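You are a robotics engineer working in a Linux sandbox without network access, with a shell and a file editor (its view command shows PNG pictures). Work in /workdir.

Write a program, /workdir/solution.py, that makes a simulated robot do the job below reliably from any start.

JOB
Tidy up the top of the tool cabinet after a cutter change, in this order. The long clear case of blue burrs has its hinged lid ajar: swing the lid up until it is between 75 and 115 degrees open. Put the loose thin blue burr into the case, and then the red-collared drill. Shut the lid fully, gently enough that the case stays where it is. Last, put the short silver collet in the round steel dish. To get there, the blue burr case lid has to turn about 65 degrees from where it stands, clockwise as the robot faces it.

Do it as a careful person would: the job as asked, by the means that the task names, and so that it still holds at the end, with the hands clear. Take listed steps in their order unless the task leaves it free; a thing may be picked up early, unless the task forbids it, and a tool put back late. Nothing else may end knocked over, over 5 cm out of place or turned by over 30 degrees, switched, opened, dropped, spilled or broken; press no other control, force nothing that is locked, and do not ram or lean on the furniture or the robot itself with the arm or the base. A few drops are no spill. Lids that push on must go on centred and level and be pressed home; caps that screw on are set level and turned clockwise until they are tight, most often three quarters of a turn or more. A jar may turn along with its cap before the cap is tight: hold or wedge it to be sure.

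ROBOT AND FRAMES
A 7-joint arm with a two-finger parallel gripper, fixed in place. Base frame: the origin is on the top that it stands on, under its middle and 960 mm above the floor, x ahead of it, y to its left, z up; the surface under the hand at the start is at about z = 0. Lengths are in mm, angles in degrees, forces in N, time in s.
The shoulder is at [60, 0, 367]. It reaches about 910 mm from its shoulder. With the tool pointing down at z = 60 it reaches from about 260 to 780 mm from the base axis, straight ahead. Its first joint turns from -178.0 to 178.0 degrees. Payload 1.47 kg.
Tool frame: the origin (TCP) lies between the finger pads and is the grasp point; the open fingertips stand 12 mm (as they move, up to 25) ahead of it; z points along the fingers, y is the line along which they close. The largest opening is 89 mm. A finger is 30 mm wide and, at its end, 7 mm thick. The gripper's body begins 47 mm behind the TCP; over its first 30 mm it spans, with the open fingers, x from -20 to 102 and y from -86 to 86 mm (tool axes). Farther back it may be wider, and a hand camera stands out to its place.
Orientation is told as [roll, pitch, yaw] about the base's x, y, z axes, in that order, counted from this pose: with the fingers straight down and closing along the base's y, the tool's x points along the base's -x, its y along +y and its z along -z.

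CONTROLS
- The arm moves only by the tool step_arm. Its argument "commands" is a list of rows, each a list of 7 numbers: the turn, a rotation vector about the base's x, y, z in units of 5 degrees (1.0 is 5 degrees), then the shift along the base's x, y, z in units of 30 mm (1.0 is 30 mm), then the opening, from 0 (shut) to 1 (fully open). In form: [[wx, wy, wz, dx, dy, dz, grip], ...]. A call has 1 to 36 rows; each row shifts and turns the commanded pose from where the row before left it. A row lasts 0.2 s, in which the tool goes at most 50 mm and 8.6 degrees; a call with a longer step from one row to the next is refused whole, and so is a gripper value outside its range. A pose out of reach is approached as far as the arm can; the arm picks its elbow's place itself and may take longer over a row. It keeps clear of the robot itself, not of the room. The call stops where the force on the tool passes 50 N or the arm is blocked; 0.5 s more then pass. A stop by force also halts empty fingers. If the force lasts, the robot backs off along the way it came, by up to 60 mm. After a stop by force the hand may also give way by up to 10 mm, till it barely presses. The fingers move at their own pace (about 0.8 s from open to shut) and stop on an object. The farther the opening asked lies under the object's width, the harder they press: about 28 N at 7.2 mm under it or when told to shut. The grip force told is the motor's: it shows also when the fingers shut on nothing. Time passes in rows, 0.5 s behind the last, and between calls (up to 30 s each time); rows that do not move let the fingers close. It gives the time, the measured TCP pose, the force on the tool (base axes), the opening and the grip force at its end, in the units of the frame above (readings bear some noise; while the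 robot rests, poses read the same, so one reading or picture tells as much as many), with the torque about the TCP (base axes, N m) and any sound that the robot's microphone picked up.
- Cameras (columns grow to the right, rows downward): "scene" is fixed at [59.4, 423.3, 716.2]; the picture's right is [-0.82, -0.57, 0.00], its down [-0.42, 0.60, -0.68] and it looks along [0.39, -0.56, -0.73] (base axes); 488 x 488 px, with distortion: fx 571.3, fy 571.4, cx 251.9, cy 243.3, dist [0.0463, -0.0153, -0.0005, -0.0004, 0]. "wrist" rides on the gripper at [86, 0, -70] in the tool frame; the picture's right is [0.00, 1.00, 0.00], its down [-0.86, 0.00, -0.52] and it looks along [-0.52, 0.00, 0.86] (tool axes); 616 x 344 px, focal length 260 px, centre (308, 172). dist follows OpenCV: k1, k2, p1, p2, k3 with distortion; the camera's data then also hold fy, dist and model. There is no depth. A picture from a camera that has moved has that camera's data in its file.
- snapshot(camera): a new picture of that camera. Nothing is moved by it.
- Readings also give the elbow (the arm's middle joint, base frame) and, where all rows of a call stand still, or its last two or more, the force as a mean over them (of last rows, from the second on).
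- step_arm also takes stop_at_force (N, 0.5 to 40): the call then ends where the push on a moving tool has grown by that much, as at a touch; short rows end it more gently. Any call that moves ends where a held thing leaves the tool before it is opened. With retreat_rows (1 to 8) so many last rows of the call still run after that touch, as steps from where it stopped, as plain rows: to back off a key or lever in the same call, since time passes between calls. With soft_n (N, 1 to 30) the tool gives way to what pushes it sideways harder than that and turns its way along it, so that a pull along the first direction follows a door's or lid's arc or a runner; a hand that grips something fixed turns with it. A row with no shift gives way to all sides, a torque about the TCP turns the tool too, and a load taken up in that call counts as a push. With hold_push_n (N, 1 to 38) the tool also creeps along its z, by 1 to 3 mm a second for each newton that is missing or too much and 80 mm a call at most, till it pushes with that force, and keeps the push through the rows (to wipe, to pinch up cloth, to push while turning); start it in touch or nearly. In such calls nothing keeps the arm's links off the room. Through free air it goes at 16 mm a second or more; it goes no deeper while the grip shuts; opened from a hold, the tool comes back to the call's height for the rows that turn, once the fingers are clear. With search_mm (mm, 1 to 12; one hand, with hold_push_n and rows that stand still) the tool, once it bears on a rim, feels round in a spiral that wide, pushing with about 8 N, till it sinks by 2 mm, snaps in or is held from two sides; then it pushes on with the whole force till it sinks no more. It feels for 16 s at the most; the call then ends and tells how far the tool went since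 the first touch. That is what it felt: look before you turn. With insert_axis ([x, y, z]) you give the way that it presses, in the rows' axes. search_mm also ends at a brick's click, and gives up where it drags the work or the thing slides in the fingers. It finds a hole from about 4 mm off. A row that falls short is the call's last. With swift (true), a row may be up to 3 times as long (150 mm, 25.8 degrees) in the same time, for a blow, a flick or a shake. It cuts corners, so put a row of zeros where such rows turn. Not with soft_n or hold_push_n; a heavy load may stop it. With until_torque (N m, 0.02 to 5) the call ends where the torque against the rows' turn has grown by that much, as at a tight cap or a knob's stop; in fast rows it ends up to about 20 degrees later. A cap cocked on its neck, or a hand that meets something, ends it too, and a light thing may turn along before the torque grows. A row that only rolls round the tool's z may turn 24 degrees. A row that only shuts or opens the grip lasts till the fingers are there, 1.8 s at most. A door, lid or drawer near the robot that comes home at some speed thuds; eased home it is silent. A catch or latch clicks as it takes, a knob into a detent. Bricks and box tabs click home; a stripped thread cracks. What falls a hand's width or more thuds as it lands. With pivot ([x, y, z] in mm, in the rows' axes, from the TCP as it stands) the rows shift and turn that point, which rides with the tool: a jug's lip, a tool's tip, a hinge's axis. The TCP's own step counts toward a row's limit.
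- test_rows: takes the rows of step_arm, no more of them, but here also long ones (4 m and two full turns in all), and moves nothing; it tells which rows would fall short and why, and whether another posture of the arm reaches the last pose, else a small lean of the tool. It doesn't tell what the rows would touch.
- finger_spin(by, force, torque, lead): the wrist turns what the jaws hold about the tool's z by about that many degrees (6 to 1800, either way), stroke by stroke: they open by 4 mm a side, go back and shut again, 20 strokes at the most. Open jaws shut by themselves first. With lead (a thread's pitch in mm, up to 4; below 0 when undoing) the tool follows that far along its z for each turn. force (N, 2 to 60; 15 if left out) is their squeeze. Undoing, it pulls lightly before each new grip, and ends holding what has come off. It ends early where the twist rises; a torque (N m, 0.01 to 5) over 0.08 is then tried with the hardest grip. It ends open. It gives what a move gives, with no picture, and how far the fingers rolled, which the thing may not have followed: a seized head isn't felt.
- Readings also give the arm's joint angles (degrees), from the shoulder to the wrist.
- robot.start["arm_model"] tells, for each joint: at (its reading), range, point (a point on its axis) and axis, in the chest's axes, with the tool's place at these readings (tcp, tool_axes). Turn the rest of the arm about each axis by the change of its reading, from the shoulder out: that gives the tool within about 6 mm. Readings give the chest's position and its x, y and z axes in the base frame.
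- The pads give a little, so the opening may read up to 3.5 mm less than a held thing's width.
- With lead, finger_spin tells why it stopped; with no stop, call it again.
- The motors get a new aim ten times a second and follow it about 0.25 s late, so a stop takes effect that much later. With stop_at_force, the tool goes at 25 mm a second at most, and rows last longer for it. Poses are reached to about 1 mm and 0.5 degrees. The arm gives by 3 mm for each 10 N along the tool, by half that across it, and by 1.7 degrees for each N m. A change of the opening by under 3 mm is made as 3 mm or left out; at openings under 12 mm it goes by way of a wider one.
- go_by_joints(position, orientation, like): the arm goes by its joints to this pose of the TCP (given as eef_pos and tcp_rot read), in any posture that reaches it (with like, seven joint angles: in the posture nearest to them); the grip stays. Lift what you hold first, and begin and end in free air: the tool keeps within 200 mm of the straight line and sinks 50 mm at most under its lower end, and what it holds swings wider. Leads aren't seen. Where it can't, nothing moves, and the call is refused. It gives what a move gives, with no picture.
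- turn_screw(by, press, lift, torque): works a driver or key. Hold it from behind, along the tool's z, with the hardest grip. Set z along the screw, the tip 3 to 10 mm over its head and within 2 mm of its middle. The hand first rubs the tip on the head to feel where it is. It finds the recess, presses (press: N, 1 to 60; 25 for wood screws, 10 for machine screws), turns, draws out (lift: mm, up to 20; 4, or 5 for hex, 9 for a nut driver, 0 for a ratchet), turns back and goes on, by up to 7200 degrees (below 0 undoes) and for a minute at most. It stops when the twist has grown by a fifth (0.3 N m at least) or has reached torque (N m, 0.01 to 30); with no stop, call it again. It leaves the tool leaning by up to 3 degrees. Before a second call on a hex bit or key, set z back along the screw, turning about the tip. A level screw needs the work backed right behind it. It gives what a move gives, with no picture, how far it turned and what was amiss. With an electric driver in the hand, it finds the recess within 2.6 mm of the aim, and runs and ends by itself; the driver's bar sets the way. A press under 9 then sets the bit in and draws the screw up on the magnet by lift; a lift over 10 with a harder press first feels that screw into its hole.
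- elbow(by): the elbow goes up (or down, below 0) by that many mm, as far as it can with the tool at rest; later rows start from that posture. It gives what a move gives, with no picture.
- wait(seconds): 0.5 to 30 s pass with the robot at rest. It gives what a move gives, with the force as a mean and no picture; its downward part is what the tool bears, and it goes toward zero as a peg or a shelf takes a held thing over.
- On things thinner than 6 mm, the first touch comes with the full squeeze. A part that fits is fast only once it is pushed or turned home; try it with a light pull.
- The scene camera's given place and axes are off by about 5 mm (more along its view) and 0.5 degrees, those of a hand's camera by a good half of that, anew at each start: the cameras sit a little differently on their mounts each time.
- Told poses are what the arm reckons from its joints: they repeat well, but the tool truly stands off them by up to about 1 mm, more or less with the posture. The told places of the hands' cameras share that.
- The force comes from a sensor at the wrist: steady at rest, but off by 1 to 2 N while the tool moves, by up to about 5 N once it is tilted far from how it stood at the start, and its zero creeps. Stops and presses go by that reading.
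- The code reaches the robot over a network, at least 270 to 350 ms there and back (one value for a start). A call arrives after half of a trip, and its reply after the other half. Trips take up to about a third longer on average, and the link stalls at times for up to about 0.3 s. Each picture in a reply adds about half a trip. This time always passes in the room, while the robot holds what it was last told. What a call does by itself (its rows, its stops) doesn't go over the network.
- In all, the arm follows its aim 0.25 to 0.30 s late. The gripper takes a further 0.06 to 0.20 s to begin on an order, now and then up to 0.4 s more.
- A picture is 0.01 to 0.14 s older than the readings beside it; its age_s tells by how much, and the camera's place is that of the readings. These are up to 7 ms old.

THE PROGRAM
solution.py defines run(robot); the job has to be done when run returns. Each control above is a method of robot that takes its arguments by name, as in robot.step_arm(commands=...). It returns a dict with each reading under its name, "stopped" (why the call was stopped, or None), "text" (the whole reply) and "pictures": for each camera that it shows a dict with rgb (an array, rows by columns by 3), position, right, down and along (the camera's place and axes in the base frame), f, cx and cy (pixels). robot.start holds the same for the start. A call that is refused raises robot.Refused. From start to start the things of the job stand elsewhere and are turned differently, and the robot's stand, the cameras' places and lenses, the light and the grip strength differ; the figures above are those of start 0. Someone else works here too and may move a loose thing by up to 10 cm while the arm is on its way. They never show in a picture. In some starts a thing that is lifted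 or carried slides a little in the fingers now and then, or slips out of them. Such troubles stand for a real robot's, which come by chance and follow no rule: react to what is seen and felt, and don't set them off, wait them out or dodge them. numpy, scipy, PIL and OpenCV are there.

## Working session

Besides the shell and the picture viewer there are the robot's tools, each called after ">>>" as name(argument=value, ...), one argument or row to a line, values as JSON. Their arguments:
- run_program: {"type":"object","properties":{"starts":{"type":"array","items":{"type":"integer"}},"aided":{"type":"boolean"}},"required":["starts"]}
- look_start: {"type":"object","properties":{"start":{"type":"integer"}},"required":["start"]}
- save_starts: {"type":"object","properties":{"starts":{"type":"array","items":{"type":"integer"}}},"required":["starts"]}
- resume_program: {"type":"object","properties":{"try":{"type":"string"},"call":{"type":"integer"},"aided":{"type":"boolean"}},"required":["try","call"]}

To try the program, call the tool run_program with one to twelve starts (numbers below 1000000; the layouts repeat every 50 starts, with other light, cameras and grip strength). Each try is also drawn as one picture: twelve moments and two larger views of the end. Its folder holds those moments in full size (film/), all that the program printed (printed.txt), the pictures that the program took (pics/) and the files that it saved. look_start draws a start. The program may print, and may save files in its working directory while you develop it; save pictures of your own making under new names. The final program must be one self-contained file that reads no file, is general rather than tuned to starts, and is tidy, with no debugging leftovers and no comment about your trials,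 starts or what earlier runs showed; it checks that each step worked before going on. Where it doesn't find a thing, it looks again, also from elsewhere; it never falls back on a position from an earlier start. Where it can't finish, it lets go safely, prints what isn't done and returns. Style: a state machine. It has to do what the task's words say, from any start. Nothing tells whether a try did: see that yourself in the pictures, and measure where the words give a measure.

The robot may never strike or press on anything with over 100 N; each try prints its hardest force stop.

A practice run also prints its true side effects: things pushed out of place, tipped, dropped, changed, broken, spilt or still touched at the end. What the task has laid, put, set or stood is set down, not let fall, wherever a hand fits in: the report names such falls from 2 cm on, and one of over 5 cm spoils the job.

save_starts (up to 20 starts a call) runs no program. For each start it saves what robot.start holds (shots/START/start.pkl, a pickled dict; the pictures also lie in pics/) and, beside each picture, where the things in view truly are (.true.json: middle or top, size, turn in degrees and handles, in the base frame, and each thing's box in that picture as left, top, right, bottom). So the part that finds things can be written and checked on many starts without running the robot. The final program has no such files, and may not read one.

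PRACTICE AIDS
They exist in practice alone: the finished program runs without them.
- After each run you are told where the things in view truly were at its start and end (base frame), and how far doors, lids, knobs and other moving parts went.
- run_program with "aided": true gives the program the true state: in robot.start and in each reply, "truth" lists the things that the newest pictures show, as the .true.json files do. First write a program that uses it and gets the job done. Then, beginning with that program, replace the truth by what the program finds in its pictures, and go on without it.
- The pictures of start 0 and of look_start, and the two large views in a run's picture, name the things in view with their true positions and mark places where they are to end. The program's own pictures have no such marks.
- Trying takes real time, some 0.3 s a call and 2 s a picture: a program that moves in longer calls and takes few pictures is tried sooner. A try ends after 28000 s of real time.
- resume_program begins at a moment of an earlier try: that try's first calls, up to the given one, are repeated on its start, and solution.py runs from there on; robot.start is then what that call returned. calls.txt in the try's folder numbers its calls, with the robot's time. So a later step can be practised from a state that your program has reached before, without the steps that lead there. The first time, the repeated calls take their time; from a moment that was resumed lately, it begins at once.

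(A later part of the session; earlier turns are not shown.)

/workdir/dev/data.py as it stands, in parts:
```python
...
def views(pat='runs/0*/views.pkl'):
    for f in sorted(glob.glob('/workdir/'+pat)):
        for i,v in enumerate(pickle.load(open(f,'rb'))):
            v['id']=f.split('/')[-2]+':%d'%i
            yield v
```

>>> run_program(
  starts=[0,1,2,4,9],
  aided=true,
)

```text
start 0: the program ran to its end; ended at 316 s after 173 calls; force stops 0; side effects: none; picture: runs/026_start0/film.png
truly, at the start (base frame, mm): blue burr case lid middle [420.0, 77.0, 28.0], turned to 29.9 degrees (shut 0.0, open 175.0); 2.1 mm blue burr middle [430.0, 220.0, 1.0], turned 180.0 degrees; blue burr case middle [417.0, 83.0, 7.0], turned 28.0 degrees; red-collared drill middle [350.0, 220.0, 3.0], turned 180.0 degrees; spare collet middle [350.0, -11.0, 5.0], turned 180.0 degrees; screw dish middle [487.0, -110.0, 11.0], turned -12.0 degrees; 1.8 mm blue burr middle [435.0, 88.0, 7.0], turned 28.0 degrees; 1.7 mm blue burr middle [429.0, 84.0, 7.0], turned 28.0 degrees; 1.6 mm blue burr middle [422.0, 81.0, 7.0], turned 28.0 degrees; 1.5 mm blue burr middle [416.0, 78.0, 7.0], turned 28.0 degrees; 1.4 mm blue burr middle [409.0, 74.0, 7.0], turned 28.0 degrees; 1.2 mm blue burr middle [403.0, 71.0, 7.0], turned 28.0 degrees; collared gold burr middle [396.0, 67.0, 7.0], turned 28.0 degrees; 1.0 mm blue burr middle [390.0, 64.0, 7.0], turned 28.0 degrees; spare nut middle [484.0, -87.0, 4.0], turned 8.0 degrees; spare nut middle [470.0, -96.0, 4.0], turned -12.0 degrees
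truly, at the end (base frame, mm): blue burr case lid middle [421.0, 82.0, 17.0], turned to 2.7 degrees (shut 0.0, open 175.0); 2.1 mm blue burr middle [438.0, 102.0, 15.0], turned 31.0 degrees; blue burr case middle [421.0, 82.0, 7.0], turned 28.0 degrees; red-collared drill middle [448.0, 101.0, 8.0], turned 7.0 degrees; spare collet middle [350.0, -11.0, 5.0], turned 180.0 degrees; screw dish middle [487.0, -110.0, 11.0], turned -12.0 degrees; 1.8 mm blue burr middle [439.0, 87.0, 7.0], turned 28.0 degrees; 1.7 mm blue burr middle [432.0, 84.0, 7.0], turned 28.0 degrees; 1.6 mm blue burr middle [426.0, 80.0, 7.0], turned 28.0 degrees; 1.5 mm blue burr middle [419.0, 77.0, 7.0], turned 28.0 degrees; 1.4 mm blue burr middle [413.0, 74.0, 7.0], turned 28.0 degrees; 1.2 mm blue burr middle [406.0, 70.0, 7.0], turned 28.0 degrees; collared gold burr middle [400.0, 67.0, 7.0], turned 28.0 degrees; 1.0 mm blue burr middle [393.0, 63.0, 7.0], turned 28.0 degrees; spare nut middle [484.0, -87.0, 4.0], turned 8.0 degrees; spare nut middle [470.0, -96.0, 4.0], turned -12.0 degrees
truly, parts that move: blue burr case lid turns from 0 (shut) to 175 (open) degrees: 29.9 at the start, 2.6 to 103.4 on the way, 2.7 at the end; top tool cabinet drawer slides from 0 (shut) to 375 (open) mm: 0 at the start, 0 to 0 on the way, 0 at the end; second tool cabinet drawer slides from 0 (shut) to 375 (open) mm: 0 at the start, 0 to 0 on the way, 0 at the end
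{'burr': 12, 'collet': 28}
> survey > open_lid > open_lid > pick:burr > lay_in_case:burr [forced drop] lay_in_case: the fingers are empty
> recover > check_case:burr [bed (23.5, 13.0) ([24.4, 9.7, 12.0], 75) lid 104] > pick:drill > lay_in_case:drill [hand guess -4.9 seen -5.2/0 true -3.8 z3.6 tilt 88] > check_case:drill [bed (33.0, 12.0) ([32.7, 1.9, 8.0], 106) lid 104] > shut_lid shut_lid: the lid is not shut
> recover > shut_lid shut_lid: the lid is not shut
> recover > shut_lid shut_lid: the lid is not shut
> recover > shut_lid shut_lid: the lid is not shut
> recover > shut_lid shut_lid: the lid is not shut
> recover > shut_lid shut_lid: the lid is not shut
> recover > shut_lid shut_lid: the lid is not shut
> recover > shut_lid shut_lid: the lid is not shut
> recover > shut_lid shut_lid: the lid is not shut
> recover > shut_lid shut_lid: the lid is not shut
> recover > shut_lid shut_lid: the lid is not shut
> recover > shut_lid shut_lid: the lid is not shut
> recover Not done: shut the lid
Not done: put the collet in the dish

start 1: the program ran to its end; ended at 332 s after 198 calls; force stops 0; side effects: none; picture: runs/026_start1/film.png
truly, at the start (base frame, mm): blue burr case lid middle [395.0, 175.0, 28.0], turned to 29.9 degrees (shut 0.0, open 175.0); 2.1 mm blue burr middle [430.0, 270.0, 1.0], turned 180.0 degrees; blue burr case middle [393.0, 181.0, 7.0], turned 21.0 degrees; red-collared drill middle [350.0, 270.0, 3.0], turned 180.0 degrees; spare collet middle [350.0, 39.0, 5.0], turned 180.0 degrees; screw dish middle [463.0, -39.0, 11.0], turned -128.0 degrees; spare nut middle [472.0, -19.0, 4.0], turned -88.0 degrees; spare nut middle [483.0, -29.0, 4.0], turned -128.0 degrees; spare nut middle [485.0, -46.0, 4.0],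 turned -108.0 degrees; 1.4 mm blue burr middle [384.0, 173.0, 7.0], turned 21.0 degrees; 1.5 mm blue burr middle [391.0, 176.0, 7.0], turned 21.0 degrees; 1.2 mm blue burr middle [377.0, 170.0, 7.0], turned 21.0 degrees; 1.6 mm blue burr middle [398.0, 178.0, 7.0], turned 21.0 degrees; collared gold burr middle [371.0, 168.0, 7.0], turned 21.0 degrees; 1.7 mm blue burr middle [405.0, 181.0, 7.0], turned 21.0 degrees; 1.0 mm blue burr middle [364.0, 165.0, 7.0], turned 21.0 degrees
truly, at the end (base frame, mm): blue burr case lid middle [395.0, 179.0, 15.0], turned to -0.0 degrees (shut 0.0, open 175.0); 2.1 mm blue burr middle [418.0, 189.0, 7.0], turned 22.0 degrees; blue burr case middle [395.0, 179.0, 7.0], turned 21.0 degrees; red-collared drill middle [425.0, 195.0, 8.0], turned -1.0 degrees; spare collet middle [406.0, -1.0, 5.0], turned 171.0 degrees; screw dish middle [463.0, -39.0, 11.0], turned -128.0 degrees; spare nut middle [472.0, -19.0, 4.0], turned -88.0 degrees; spare nut middle [483.0, -29.0, 4.0], turned -128.0 degrees; spare nut middle [485.0, -46.0, 4.0], turned -108.0 degrees; 1.5 mm blue burr middle [393.0, 174.0, 7.0], turned 21.0 degrees; 1.6 mm blue burr middle [400.0, 177.0, 7.0], turned 21.0 degrees; 1.4 mm blue burr middle [386.0, 172.0, 7.0], turned 21.0 degrees; 1.2 mm blue burr middle [379.0, 169.0, 7.0], turned 21.0 degrees; 1.7 mm blue burr middle [406.0, 180.0, 7.0], turned 21.0 degrees; collared gold burr middle [372.0, 166.0, 7.0], turned 21.0 degrees; 1.8 mm blue burr middle [413.0, 183.0, 7.0], turned 21.0 degrees
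truly, parts that move: blue burr case lid turns from 0 (shut) to 175 (open) degrees: 29.9 at the start, -0 to 101.1 on the way, -0 at the end; top tool cabinet drawer slides from 0 (shut) to 375 (open) mm: 0 at the start, 0 to 0 on the way, 0 at the end
{'burr': 25, 'collet': 62}
> survey > open_lid > open_lid > pick:burr > pick:burr > lay_in_case:burr [forced drop] lay_in_case: the fingers are empty
> recover > check_case:burr [bed None ([28.6, 38.3, 10.0], 116) lid 101] > pick:burr [15 search burr [-2.   2.8 28.   0. ]] > make_room:burr [16 find burr [-2.7 -1.3 36.   0. ]] [17 find burr [12.8 10.4 40.   0. ]] > pick:burr [18 search burr [-3.  -2.6 38.2  0. ]] > make_room:burr [19 find burr [-2.4 -1.7 37.5  0. ]] [20 find burr [-2.3 -1.7 36.8  0. ]] > pick:burr > lay_in_case:burr [hand guess -0.3 seen -1.5/0 true -1.7 z1.4 tilt 90] > check_case:burr [bed (25.0, 2.0) ([26.0, 0.7, 7.0], 90) lid 101] > pick:drill > lay_in_case:drill [hand guess -4.6 seen -5.6/0 true -6.0 z3.6 tilt 88] > check_case:drill [bed (33.0, 12.0) ([34.0, 2.0, 8.0], 107) lid 102] > shut_lid > pick:collet > lay_in_dish:collet [forced drop] lay_in_dish: the fingers are empty
> recover > check_dish:collet [added 0] > pick:collet > make_room:collet make_room: there is no room for the fingers round the collet
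> recover > pick:collet > pick:collet > make_room:collet make_room: there is no room for the fingers round the collet
> recover > pick:collet > pick:collet > make_room:collet make_room: there is no room for the fingers round the collet
> recover > pick:collet > pick:collet > make_room:collet make_room: there is no room for the fingers round the collet
> recover > pick:collet > pick:collet > make_room:collet make_room: there is no room for the fingers round the collet
> recover > pick:collet > pick:collet > make_room:collet make_room: there is no room for the fingers round the collet
> recover Not done: put the collet in the dish

start 2: the program ran to its end; ended at 258 s after 145 calls; force stops 0; side effects: none; picture: runs/026_start2/film.png
truly, at the start (base frame, mm): blue burr case lid middle [337.0, 182.0, 28.0], turned to 29.9 degrees (shut 0.0, open 175.0); 2.1 mm blue burr middle [380.0, 270.0, 1.0], turned 180.0 degrees; blue burr case middle [332.0, 177.0, 7.0], turned 135.0 degrees; red-collared drill middle [300.0, 270.0, 3.0], turned 180.0 degrees; spare collet middle [300.0, 39.0, 5.0], turned 180.0 degrees; screw dish middle [290.0, -38.0, 11.0], turned 179.0 degrees; spare nut middle [310.0, -48.0, 4.0], turned 179.0 degrees; spare nut middle [298.0, -60.0, 4.0], turned -161.0 degrees; spare nut middle [311.0, -33.0, 4.0], turned -141.0 degrees; bench supply plug middle [728.0, -17.0, -75.0], turned 180.0 degrees; 1.0 mm blue burr middle [358.0, 156.0, 7.0], turned 135.0 degrees; collared gold burr middle [353.0, 161.0, 7.0], turned 135.0 degrees
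truly, at the end (base frame, mm): blue burr case lid middle [335.0, 178.0, 15.0], turned to -0.0 degrees (shut 0.0, open 175.0); 2.1 mm blue burr middle [316.0, 196.0, 7.0], turned 134.0 degrees; blue burr case middle [335.0, 179.0, 7.0], turned 134.0 degrees; red-collared drill middle [309.0, 200.0, 7.0], turned 111.0 degrees; spare collet middle [291.0, -38.0, 6.0], turned -98.0 degrees; screw dish middle [290.0, -38.0, 11.0], turned 179.0 degrees; spare nut middle [311.0, -33.0, 4.0], turned -141.0 degrees; spare nut middle [310.0, -48.0, 4.0], turned 179.0 degrees; spare nut middle [298.0, -60.0, 4.0], turned -161.0 degrees; 1.0 mm blue burr middle [361.0, 158.0, 7.0], turned 134.0 degrees; collared gold burr middle [356.0, 163.0, 7.0], turned 134.0 degrees; 1.2 mm blue burr middle [351.0, 168.0, 7.0], turned 134.0 degrees; 1.4 mm blue burr middle [346.0, 173.0, 7.0], turned 134.0 degrees; 1.5 mm blue burr middle [341.0, 179.0, 7.0], turned 134.0 degrees; 1.6 mm blue burr middle [336.0, 184.0, 7.0], turned 134.0 degrees; 1.7 mm blue burr middle [331.0, 189.0, 7.0], turned 134.0 degrees
truly, parts that move: blue burr case lid turns from 0 (shut) to 175 (open) degrees: 29.9 at the start, -0 to 100.4 on the way, -0 at the end; top tool cabinet drawer slides from 0 (shut) to 375 (open) mm: 0 at the start, 0 to 0 on the way, 0 at the end; second tool cabinet drawer slides from 0 (shut) to 375 (open) mm: 0 at the start, 0 to 0 on the way, 0 at the end
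{'drill': 10, 'collet': 44}
> survey > open_lid > open_lid > pick:burr > lay_in_case:burr [hand guess -5.2 seen -5.5/0 true -6.9 z2.4 tilt 90] > check_case:burr [bed (26.0, 4.0) ([25.4, 1.9, 7.0], 90) lid 100] > pick:drill > lay_in_case:drill [forced drop] lay_in_case: the fingers are empty
> recover > check_case:drill [bed (35.0, 18.0) ([33.8, 6.2, 12.0], 77) lid 101] > shut_lid shut_lid: the lid is not shut
> recover > shut_lid shut_lid: the lid is not shut
> recover > shut_lid > pick:collet > lay_in_dish:collet [forced drop] lay_in_dish: the fingers are empty
> recover > check_dish:collet [added 0] > pick:collet > lay_in_dish:collet > check_dish:collet [added 187] Done.

start 4: the program ran to its end; ended at 43 s after 23 calls; force stops 13, the hardest at 80 N; side effects: none; picture: runs/026_start4/film.png
truly, at the start (base frame, mm): blue burr case lid middle [185.0, -386.0, 28.0], turned to 29.9 degrees (shut 0.0, open 175.0); 2.1 mm blue burr middle [270.0, -430.0, 1.0], turned 90.0 degrees; blue burr case middle [189.0, -381.0, 7.0], turned -40.0 degrees; red-collared drill middle [270.0, -350.0, 3.0], turned 90.0 degrees; spare collet middle [39.0, -350.0, 5.0], turned 90.0 degrees; screw dish middle [79.0, -223.0, 11.0], turned -71.0 degrees; 1.8 mm blue burr middle [201.0, -396.0, 7.0], turned -40.0 degrees; 1.7 mm blue burr middle [195.0, -391.0, 7.0], turned -40.0 degrees; 1.6 mm blue burr middle [189.0, -386.0, 7.0], turned -40.0 degrees; 1.5 mm blue burr middle [184.0, -382.0, 7.0], turned -40.0 degrees; 1.4 mm blue burr middle [178.0, -377.0, 7.0], turned -40.0 degrees; 1.2 mm blue burr middle [173.0, -372.0, 7.0], turned -40.0 degrees; collared gold burr middle [167.0, -368.0, 7.0], turned -40.0 degrees; 1.0 mm blue burr middle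 [161.0, -363.0, 7.0], turned -40.0 degrees; spare nut middle [97.0, -208.0, 4.0], turned -51.0 degrees
truly, at the end (base frame, mm): blue burr case lid middle [185.0, -386.0, 28.0], turned to 29.9 degrees (shut 0.0, open 175.0); 2.1 mm blue burr middle [270.0, -430.0, 1.0], turned 90.0 degrees; blue burr case middle [189.0, -381.0, 7.0], turned -40.0 degrees; red-collared drill middle [270.0, -350.0, 3.0], turned 90.0 degrees; spare collet middle [39.0, -350.0, 5.0], turned 90.0 degrees; screw dish middle [79.0, -223.0, 11.0], turned -71.0 degrees
truly, parts that move: blue burr case lid turns from 0 (shut) to 175 (open) degrees: 29.9 at the start, 29.9 to 29.9 on the way, 29.9 at the end
{'blind': 1, 'drill': 22}
> survey > open_lid [0 search case NONE] [1 search case NONE] open_lid: stopped in row 5: the force on the tool passed its limit at 80 N (the readings are from after the stop); the commanded pose is now the measured one
> recover recover: the force on the tool passed its limit at 52 N (the readings are from after the stop); the commanded pose is now the measured one
> recover recover: the force on the tool passed its limit at 50 N (the readings are from after the stop); the commanded pose is now the measured one
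> recover recover: the force on the tool passed its limit at 50 N (the readings are from after the stop); the commanded pose is now the measured one
> recover recover: the force on the tool passed its limit at 50 N (the readings are from after the stop); the commanded pose is now the measured one
> recover recover: the force on the tool passed its limit at 50 N (the readings are from after the stop); the commanded pose is now the measured one
> recover recover: the force on the tool passed its limit at 50 N (the readings are from after the stop); the commanded pose is now the measured one
> recover recover: the force on the tool passed its limit at 50 N (the readings are from after the stop); the commanded pose is now the measured one
> recover recover: the force on the tool passed its limit at 60 N (the readings are from after the stop); the commanded pose is now the measured one
> recover recover: the force on the tool passed its limit at 50 N (the readings are from after the stop); the commanded pose is now the measured one
> recover > open_lid [2 search case NONE] [3 search case NONE] open_lid: stopped in row 5: the force on the tool passed its limit at 66 N (the readings are from after the stop); the commanded pose is now the measured one
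> recover recover: the force on the tool passed its limit at 50 N (the readings are from after the stop); the commanded pose is now the measured one
> recover recover: the force on the tool passed its limit at 50 N (the readings are from after the stop); the commanded pose is now the measured one
Not done: open the lid
Not done: put the blue burr in the case
Not done: put the red-collared drill in the case
Not done: shut the lid
Not done: put the collet in the dish

start 9: the program ran to its end; ended at 256 s after 148 calls; force stops 0; side effects: none; picture: runs/026_start9/film.png
truly, at the start (base frame, mm): blue burr case lid middle [350.0, 142.0, 28.0], turned to 29.9 degrees (shut 0.0, open 175.0); 2.1 mm blue burr middle [380.0, 270.0, 1.0], turned 180.0 degrees; blue burr case middle [350.0, 149.0, 7.0], turned 0.0 degrees; red-collared drill middle [300.0, 270.0, 3.0], turned 180.0 degrees; spare collet middle [300.0, 39.0, 5.0], turned 180.0 degrees; screw dish middle [197.0, -49.0, 11.0], turned 149.0 degrees; top tool cabinet drawer middle [180.0, 219.0, -88.0], slid to 0.0 (shut 0.0, open 375.0); 1.0 mm blue burr middle [317.0, 145.0, 7.0], turned 0.0 degrees; collared gold burr middle [324.0, 145.0, 7.0], turned 0.0 degrees; 1.2 mm blue burr middle [332.0, 145.0, 7.0], turned 0.0 degrees; 1.4 mm blue burr middle [339.0, 145.0, 7.0], turned 0.0 degrees
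truly, at the end (base frame, mm): blue burr case lid middle [350.0, 145.0, 15.0], turned to -0.0 degrees (shut 0.0, open 175.0); 2.1 mm blue burr middle [375.0, 145.0, 7.0], turned 1.0 degrees; blue burr case middle [350.0, 145.0, 7.0], turned 0.0 degrees; red-collared drill middle [386.0, 150.0, 8.0], turned 5.0 degrees; spare collet middle [189.0, -49.0, 6.0], turned 67.0 degrees; screw dish middle [197.0, -49.0, 11.0], turned 149.0 degrees; spare nut middle [218.0, -56.0, 4.0], turned -171.0 degrees; spare nut middle [209.0, -68.0, 4.0], turned 149.0 degrees; spare nut middle [192.0, -72.0, 4.0], turned 169.0 degrees; 1.0 mm blue burr middle [316.0, 141.0, 7.0], turned 0.0 degrees; collared gold burr middle [324.0, 141.0, 7.0], turned 0.0 degrees; 1.2 mm blue burr middle [331.0, 141.0, 7.0], turned 0.0 degrees; 1.4 mm blue burr middle [339.0, 141.0, 7.0], turned 0.0 degrees; 1.5 mm blue burr middle [346.0, 141.0, 7.0], turned 0.0 degrees; 1.6 mm blue burr middle [353.0, 141.0, 7.0], turned 0.0 degrees; 1.7 mm blue burr middle [361.0, 141.0, 7.0], turned 0.0 degrees
truly, parts that move: blue burr case lid turns from 0 (shut) to 175 (open) degrees: 29.9 at the start, -0 to 103.3 on the way, -0 at the end; top tool cabinet drawer slides from 0 (shut) to 375 (open) mm: 0 at the start, 0 to 0 on the way, 0 at the end; second tool cabinet drawer slides from 0 (shut) to 375 (open) mm: 0 at the start, 0 to 0 on the way, 0 at the end
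{'blind': 1, 'drill': 35}
> survey > open_lid > open_lid > pick:burr > lay_in_case:burr [hand guess 2.1 seen 3.0/0 true 2.7 z2.3 tilt 90] > check_case:burr [bed (25.0, 1.0) ([26.0, 0.5, 7.0], 90) lid 103] > pick:drill > lay_in_case:drill [forced drop] lay_in_case: the fingers are empty
> recover > check_case:drill [bed None ([33.4, 34.6, 11.0], 121) lid 104] > pick:drill [19 search drill [ 3.4  0.1 29.   0. ]] > make_room:drill [20 find drill [ 3.1  2.6 36.2  0. ]] [21 find drill [ 3.3  2.6 40.   0. ]] > pick:drill > lay_in_case:drill [hand guess -9.0 seen -9.0/0 true -8.6 z3.1 tilt 89] > check_case:drill [bed (35.0, 13.0) ([35.9, 3.6, 9.0], 107) lid 103] > shut_lid > pick:collet > lay_in_dish:collet > check_dish:collet [added 246] Done.
```

```bash
cd /workdir; head -12 runs/026_start4/log.txt | cut -c1-170; ls runs/026_start4/film | head -20; python3 - <<'E'
import cv2,numpy as np,glob
f=sorted(glob.glob('/workdir/runs/026_start4/film/*'))
import pickle
V=pickle.load(open('/workdir/runs/026_start4/views.pkl','rb'))
a=[cv2.resize(cv2.imread(f[i]),(344,344)) for i in(0,4)]
cv2.imwrite('/tmp/a.png',np.hstack(a+[np.ascontiguousarray(V[1]['pic']['rgb'][...,::-1])]))
E
```

```text
1 survey:open go_b 0  [261.9, -345.3, 229.8] [0, 0, 120] F [0.1, -0.1, 0.0] gap 88.9 J [-55, -5, -4, 139, 0, 45, 0] 3.2  
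2 open_lid:open step 10  [439.6, 0.3, 290.5] [0, 0, 180] F [-0.2, -0.1, -0.4] gap 88.9 J [-24, -16, 23, 138, 7, 56, -6] 6.4  
3 open_lid:open snapshot {'camera': 'wrist'}
4 open_lid:open step 6  [370.4, 217.6, 289.6] [0, 0, -145] F [0.3, -0.1, -0.4] gap 88.9 J [-6, -19, 39, 138, 14, 57, -11] 10.3  
5 open_lid:open snapshot {'camera': 'wrist'}
6 open_lid:open step 6  [289.4, 270.6, 286.9] [-7, 2, -138] F [1.1, -1.9, -1.4] gap 88.9 J [4, -27, 38, 144, 28, 58, -17] 14.9 stopped in row 5: the force on the tool pas
7 recover:open go_b 0  [303.2, 280.7, 275.9] [-6, 9, -135] F [-0.7, -1.0, -1.7] gap 88.9 J [27, -22, 18, 149, 18, 44, -11] 16.6 the force on the tool passed its limit at 
8 recover:open go_b 0  [307.6, 281.5, 271.2] [-6, 8, -136] F [-0.3, 0.2, -0.3] gap 88.9 J [32, -20, 13, 148, 15, 44, -10] 17.9 the force on the tool passed its limit at 5
9 recover:open go_b 0  [311.1, 281.8, 267.3] [-6, 8, -136] F [0.2, 0.2, 0.0] gap 88.9 J [36, -19, 9, 149, 13, 42, -8] 19.3 the force on the tool passed its limit at 50 N 
10 recover:open go_b 0  [313.4, 281.0, 264.4] [-6, 8, -136] F [-0.3, -0.1, -0.3] gap 88.9 J [36, -18, 9, 148, 12, 42, -8] 20.5 the force on the tool passed its limit at 5
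11 recover:open go_b 0  [316.9, 282.0, 260.0] [-6, 8, -136] F [-0.3, -0.1, -0.8] gap 88.9 J [39, -17, 6, 148, 11, 40, -7] 21.8 the force on the tool passed its limit at 5
12 recover:open go_b 0  [320.9, 281.6, 256.3] [-5, 8, -136] F [-0.5, 0.0, -0.7] gap 88.9 J [40, -16, 4, 148, 10, 39, -6] 23.1 the force on the tool passed its limit at 50
00_0s.png
01_6s.png
02_6s.png
03_15s.png
04_21s.png
05_21s.png
06_26s.png
07_26s.png
08_32s.png
09_41s.png
10_41s.png
11_43s.png
```

View /tmp/a.png

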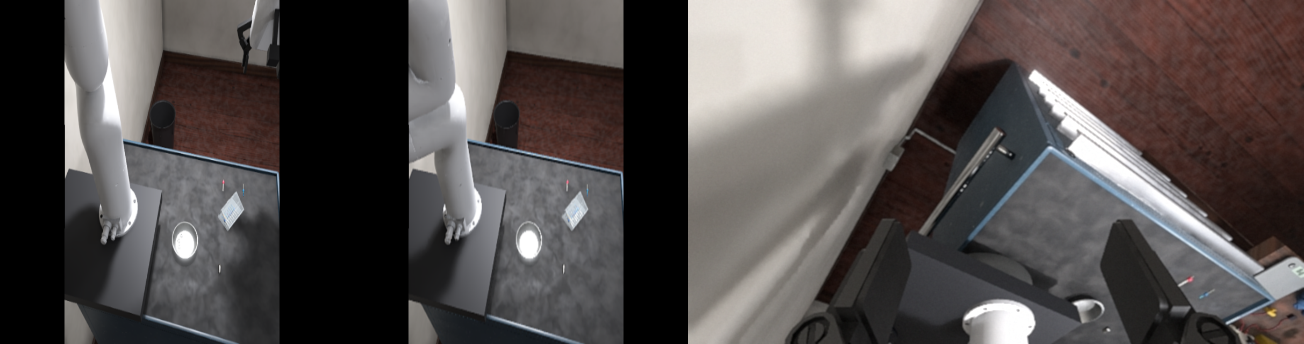

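```bash
cd /workdir && wc -l src/*.py && cat src/head.py src/hand.py
```

```text
  156 src/hand.py
  109 src/head.py
  534 src/job.py
  558 src/see.py
 1357 total
"""Tidy the top of the tool cabinet.

Opens the burr case, lays the blue burr and then the red-collared drill in it,
shuts it, and puts the collet in the steel dish.

Lengths are in mm and angles in degrees, in the base frame unless said otherwise.
"""
from collections import Counter, namedtuple
from copy import copy
from itertools import product

import cv2
import numpy as np
from scipy.ndimage import map_coordinates
from scipy.optimize import least_squares
from scipy.spatial.distance import cdist
from scipy.spatial.transform import Rotation

# ---------------------------------------------------------------- the things

BURR, DRILL, COLLET, CASE, DISH = "burr", "drill", "collet", "case", "dish"

# The case's own axes: x along the hinge, y toward its front, z up from the mat.
CASE_HALF = (42.0, 25.65)
TRAY_HEIGHT = 8.2
WALL_HEIGHT = 14.0
BED_HEIGHT = 5.5
HINGE = np.array([0.0, -26.7, 8.2])
LID_HALF_WIDTH = 41.8
LID_SPAN = (0.8, 52.2)
LID_FACES = (-0.6, 7.75)
SHUT_HEIGHT = 15.3
FREE_BED = (20.0, 40.0)

DISH_RADIUS, DISH_HEIGHT = 45.5, 21.0
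RIM_HEIGHT = 10.0

Rod = namedtuple("Rod", "length radius")
RODS = {BURR: Rod(38.0, 1.5), DRILL: Rod(38.0, 3.5), COLLET: Rod(18.0, 5.5)}


class Trouble(Exception):
    """A step did not go as planned."""


def wrap(angle, period=360.0):
    return (angle + period / 2) % period - period / 2


def along(angle):
    """The level unit vector with this heading."""
    a = np.radians(angle)
    return np.array([np.cos(a), np.sin(a), 0.0])


def heading_of(vector):
    return np.degrees(np.arctan2(vector[1], vector[0]))


def turned(angle):
    return Rotation.from_euler("z", angle, degrees=True).as_matrix()


def at_height(point, z):
    return np.array([point[0], point[1], z], float)


def apart(a, b):
    return float(np.hypot(a[0] - b[0], a[1] - b[1]))


class Place(namedtuple("Place", "x y heading lid", defaults=(0.0, 0.0))):
    """Where a thing lies. A rod's heading is toward its tip; only the case has a lid angle."""

    def world(self, points):
        return np.asarray(points, float) @ turned(self.heading).T + [self.x, self.y, 0.0]

    def local(self, points):
        return (np.asarray(points, float) - [self.x, self.y, 0.0]) @ turned(self.heading)


def on_lid(angle, x, reach, lift):
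    """A point of the lid, in the case's axes: so far from the hinge and so far off the lid's plane."""
    c, s = along(angle)[:2]
    return HINGE + [x, reach * c - lift * s, reach * s + lift * c]


def case_boxes(case):
    """The eight corners of the tray and the eight of the lid."""
    tray = [[a * CASE_HALF[0], b * CASE_HALF[1], z] for a in (-1, 1) for b in (-1, 1) for z in (0, TRAY_HEIGHT)]
    lid = [on_lid(case.lid, a * LID_HALF_WIDTH, r, h) for a in (-1, 1) for r in LID_SPAN for h in LID_FACES]
    return case.world(tray), case.world(lid)


BOX_EDGES = [(i, i | bit) for i in range(8) for bit in (1, 2, 4) if not i & bit]


def body_points(kind, place):
    """Points on the parts of a thing that a finger coming from above would meet."""
    if kind == CASE:
        tray, lid = case_boxes(place)
        tray[:, 2] = WALL_HEIGHT
        return np.vstack([np.linspace(box[i], box[j], 22) for box in (tray, lid) for i, j in BOX_EDGES])
    if kind == DISH:
        return place.world([at_height(DISH_RADIUS * along(a), DISH_HEIGHT) for a in range(0, 360, 5)])
    rod = RODS[kind]
    return place.world([[s, side * rod.radius, 2 * rod.radius]
                        for s in np.linspace(-rod.length / 2, rod.length / 2, 9) for side in (-1, 1)])


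# ---------------------------------------------------------------- the hand
#
# A pose is [x, y, z, roll, pitch, facing]: facing is the heading of the tool's x, the camera's
# side, and is kept unwrapped so that it tells how far the wrist is wound.

FULL_GAP = 88.8
ARM_AXIS = np.array([60.0, 0.0, 0.0])
PLATE_EDGE, PLATE_SIDES = 140.0, (-130.0, 220.0)
WRIST_RANGE = 155.0
DOWN = np.diag([1.0, -1.0, -1.0])
TOLD_ZERO = np.diag([-1.0, 1.0, -1.0])

# A finger's shape: height over its tip, half its width, and its thickness.
FINGER = np.array([[0, 15, 7.5], [14, 15, 14], [38, 15, 15], [46, 17, 20], [56, 20, 28], [62, 20, 44]])
CAMERA_AT = np.array([86.0, 0.0, -70.0])


def pose(point, facing, roll=0.0, pitch=0.0):
    return np.array([*point, roll, pitch, facing], float)


def raised(q, z):
    return np.r_[q[:2], z, q[3:]]


def tool_axes(q):
    return Rotation.from_euler("yxz", q[[4, 3, 5]], degrees=True).as_matrix() @ DOWN


def pose_by(spot, point, facing, roll=0.0, pitch=0.0):
    """The pose that brings a spot of the tool (in tool axes) to a point."""
    q = pose(point, facing, roll, pitch)
    q[:3] -= tool_axes(q) @ spot
    return q


def outward(point):
    """The facing at which the wrist is in the middle of its range."""
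    return heading_of(np.asarray(point[:2]) - ARM_AXIS[:2])


def easiest(facing, point, period=360.0):
    return outward(point) + wrap(facing - outward(point), period)


def beside_plate(spot, margin):
    """Whether a spot is within a margin of the plate that the robot stands on."""
    return spot[0] < PLATE_EDGE + margin and PLATE_SIDES[0] - margin < spot[1] < PLATE_SIDES[1] + margin


def tip_length(gap):
    """How far the fingertips stand ahead of the TCP."""
    return float(np.interp(gap, [0, 10, 27, 38, 48, 67, FULL_GAP], [24.6, 25.2, 25.2, 24.5, 23.4, 19.4, 12.3]))


def clearance(q, gap, points):
    """The least sideways distance between upright fingers at this pose and these points."""
    x, y, z = ((points - q[:3]) @ tool_axes(q)).T
    up = tip_length(gap) - z
    dx = np.abs(x) - np.interp(up, FINGER[:, 0], FINGER[:, 1])
    dy = np.abs(y) - np.interp(up, FINGER[:, 0], FINGER[:, 2]) - gap / 2
    distance = np.hypot(np.maximum(dx, 0), np.maximum(dy, 0)) + np.minimum(np.maximum(dx, dy), 0)
    return float(distance[up > -2].min(initial=99.0))


class Hand:
    """Moves the tool through poses and raises Trouble where a move ends early."""

    def __init__(self, robot):
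        self.robot = robot
        self.asked_gap = min(robot.start["finger_gap"], FULL_GAP)
        self._read(robot.start, 0.0)
        self.aim = self.pose

    def _read(self, reply, facing):
        told = Rotation.from_euler("xyz", reply["tcp_rot"], degrees=True).as_matrix() @ TOLD_ZERO
        pitch, roll, seen = Rotation.from_matrix(told @ DOWN).as_euler("yxz", degrees=True)
        self.pose = pose(reply["eef_pos"], facing + wrap(seen - facing), roll, pitch)
        self.gap = reply["finger_gap"]
        self.text = reply["text"]

    def _row(self, a, b):
        turn = Rotation.from_matrix(tool_axes(b) @ tool_axes(a).T).as_rotvec(degrees=True)
        return [*(turn / 5).tolist(), *((b - a)[:3] / 30).tolist(), float(self.asked_gap / FULL_GAP)]

    def _steps(self, poses, step, turn):
        steps = [self.aim]
        for q in poses:
            change = q - steps[-1]
            count = max(1, np.ceil(np.linalg.norm(change[:3]) / step), np.ceil(np.abs(change[3:]).sum() / turn))
            steps += list(np.linspace(steps[-1], q, int(count) + 1)[1:])
        return steps

    def _send(self, steps, **options):
        """Runs the steps; returns why they were stopped, or None."""
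        for first in range(0, len(steps) - 1, 36):
            part = steps[first:first + 37]
            reply = self.robot.step_arm(commands=[self._row(a, b) for a, b in zip(part, part[1:])], **options)
            self._read(reply, (part[0][5] + part[-1][5]) / 2)
            self.aim = part[-1]
            miss = self.pose - self.aim
            if reply["stopped"] or np.linalg.norm(miss[:3]) > 8 or np.abs(miss[3:]).max() > 4:
                self.aim = self.pose
                return reply["stopped"] or "the arm fell short"
        return None

    def move(self, *poses, gap=None, step=40.0, turn=8.0):
        if gap is not None:
            self.asked_gap = gap
        stop = self._send(self._steps(poses, step, turn))
        if stop:
            raise Trouble(stop)

    def shift(self, offset, step=10.0):
        self.move(self.aim + [*offset, 0, 0, 0], step=step)

    def rise(self, z, step=20.0):
        if self.aim[2] < z - 2:
            self.move(raised(self.aim, z), step=step)

    def set_gap(self, gap):
        self.move(self.aim, self.aim, gap=gap)

    def shut(self):
        """Shuts the fingers; a jolt as they meet the thing is no reason to stop short."""
        self.asked_gap = 0.0
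        if self._send([self.aim] * 3):
            self.set_gap(0.0)

    def feel(self, q, force=2.5, step=1.5):
        """Goes slowly toward a pose; tells whether it touched something on the way."""
        stop = self._send(self._steps([q], step, 2.0), stop_at_force=force)
        if stop and "force" not in stop:
            raise Trouble(stop)
        return stop is not None

    def reaches(self, *poses):
        steps = self._steps(poses, 400.0, 90.0)
        rows = [self._row(a, b) for a, b in zip(steps, steps[1:])]
        return "every row is in reach" in self.robot.test_rows(commands=rows)["text"]

    def unwind(self, q):
        """Goes to a pose high above the mat by the joints, elbow up and the wrist unwound."""
        told = Rotation.from_matrix(tool_axes(q) @ TOLD_ZERO).as_euler("xyz", degrees=True)
        like = [outward(q), 0, 0, 120, 0, 55, outward(q) - q[5]]
        reply = self.robot.go_by_joints(position=q[:3].tolist(), orientation=told.tolist(),
                                        like=[float(v) for v in like])
        self._read(reply, q[5])
        self.aim = self.pose if reply["stopped"] else q
        if reply["stopped"]:
            raise Trouble(reply["stopped"])

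    def tip_height(self):
        return self.pose[2] - tip_length(self.gap)
```

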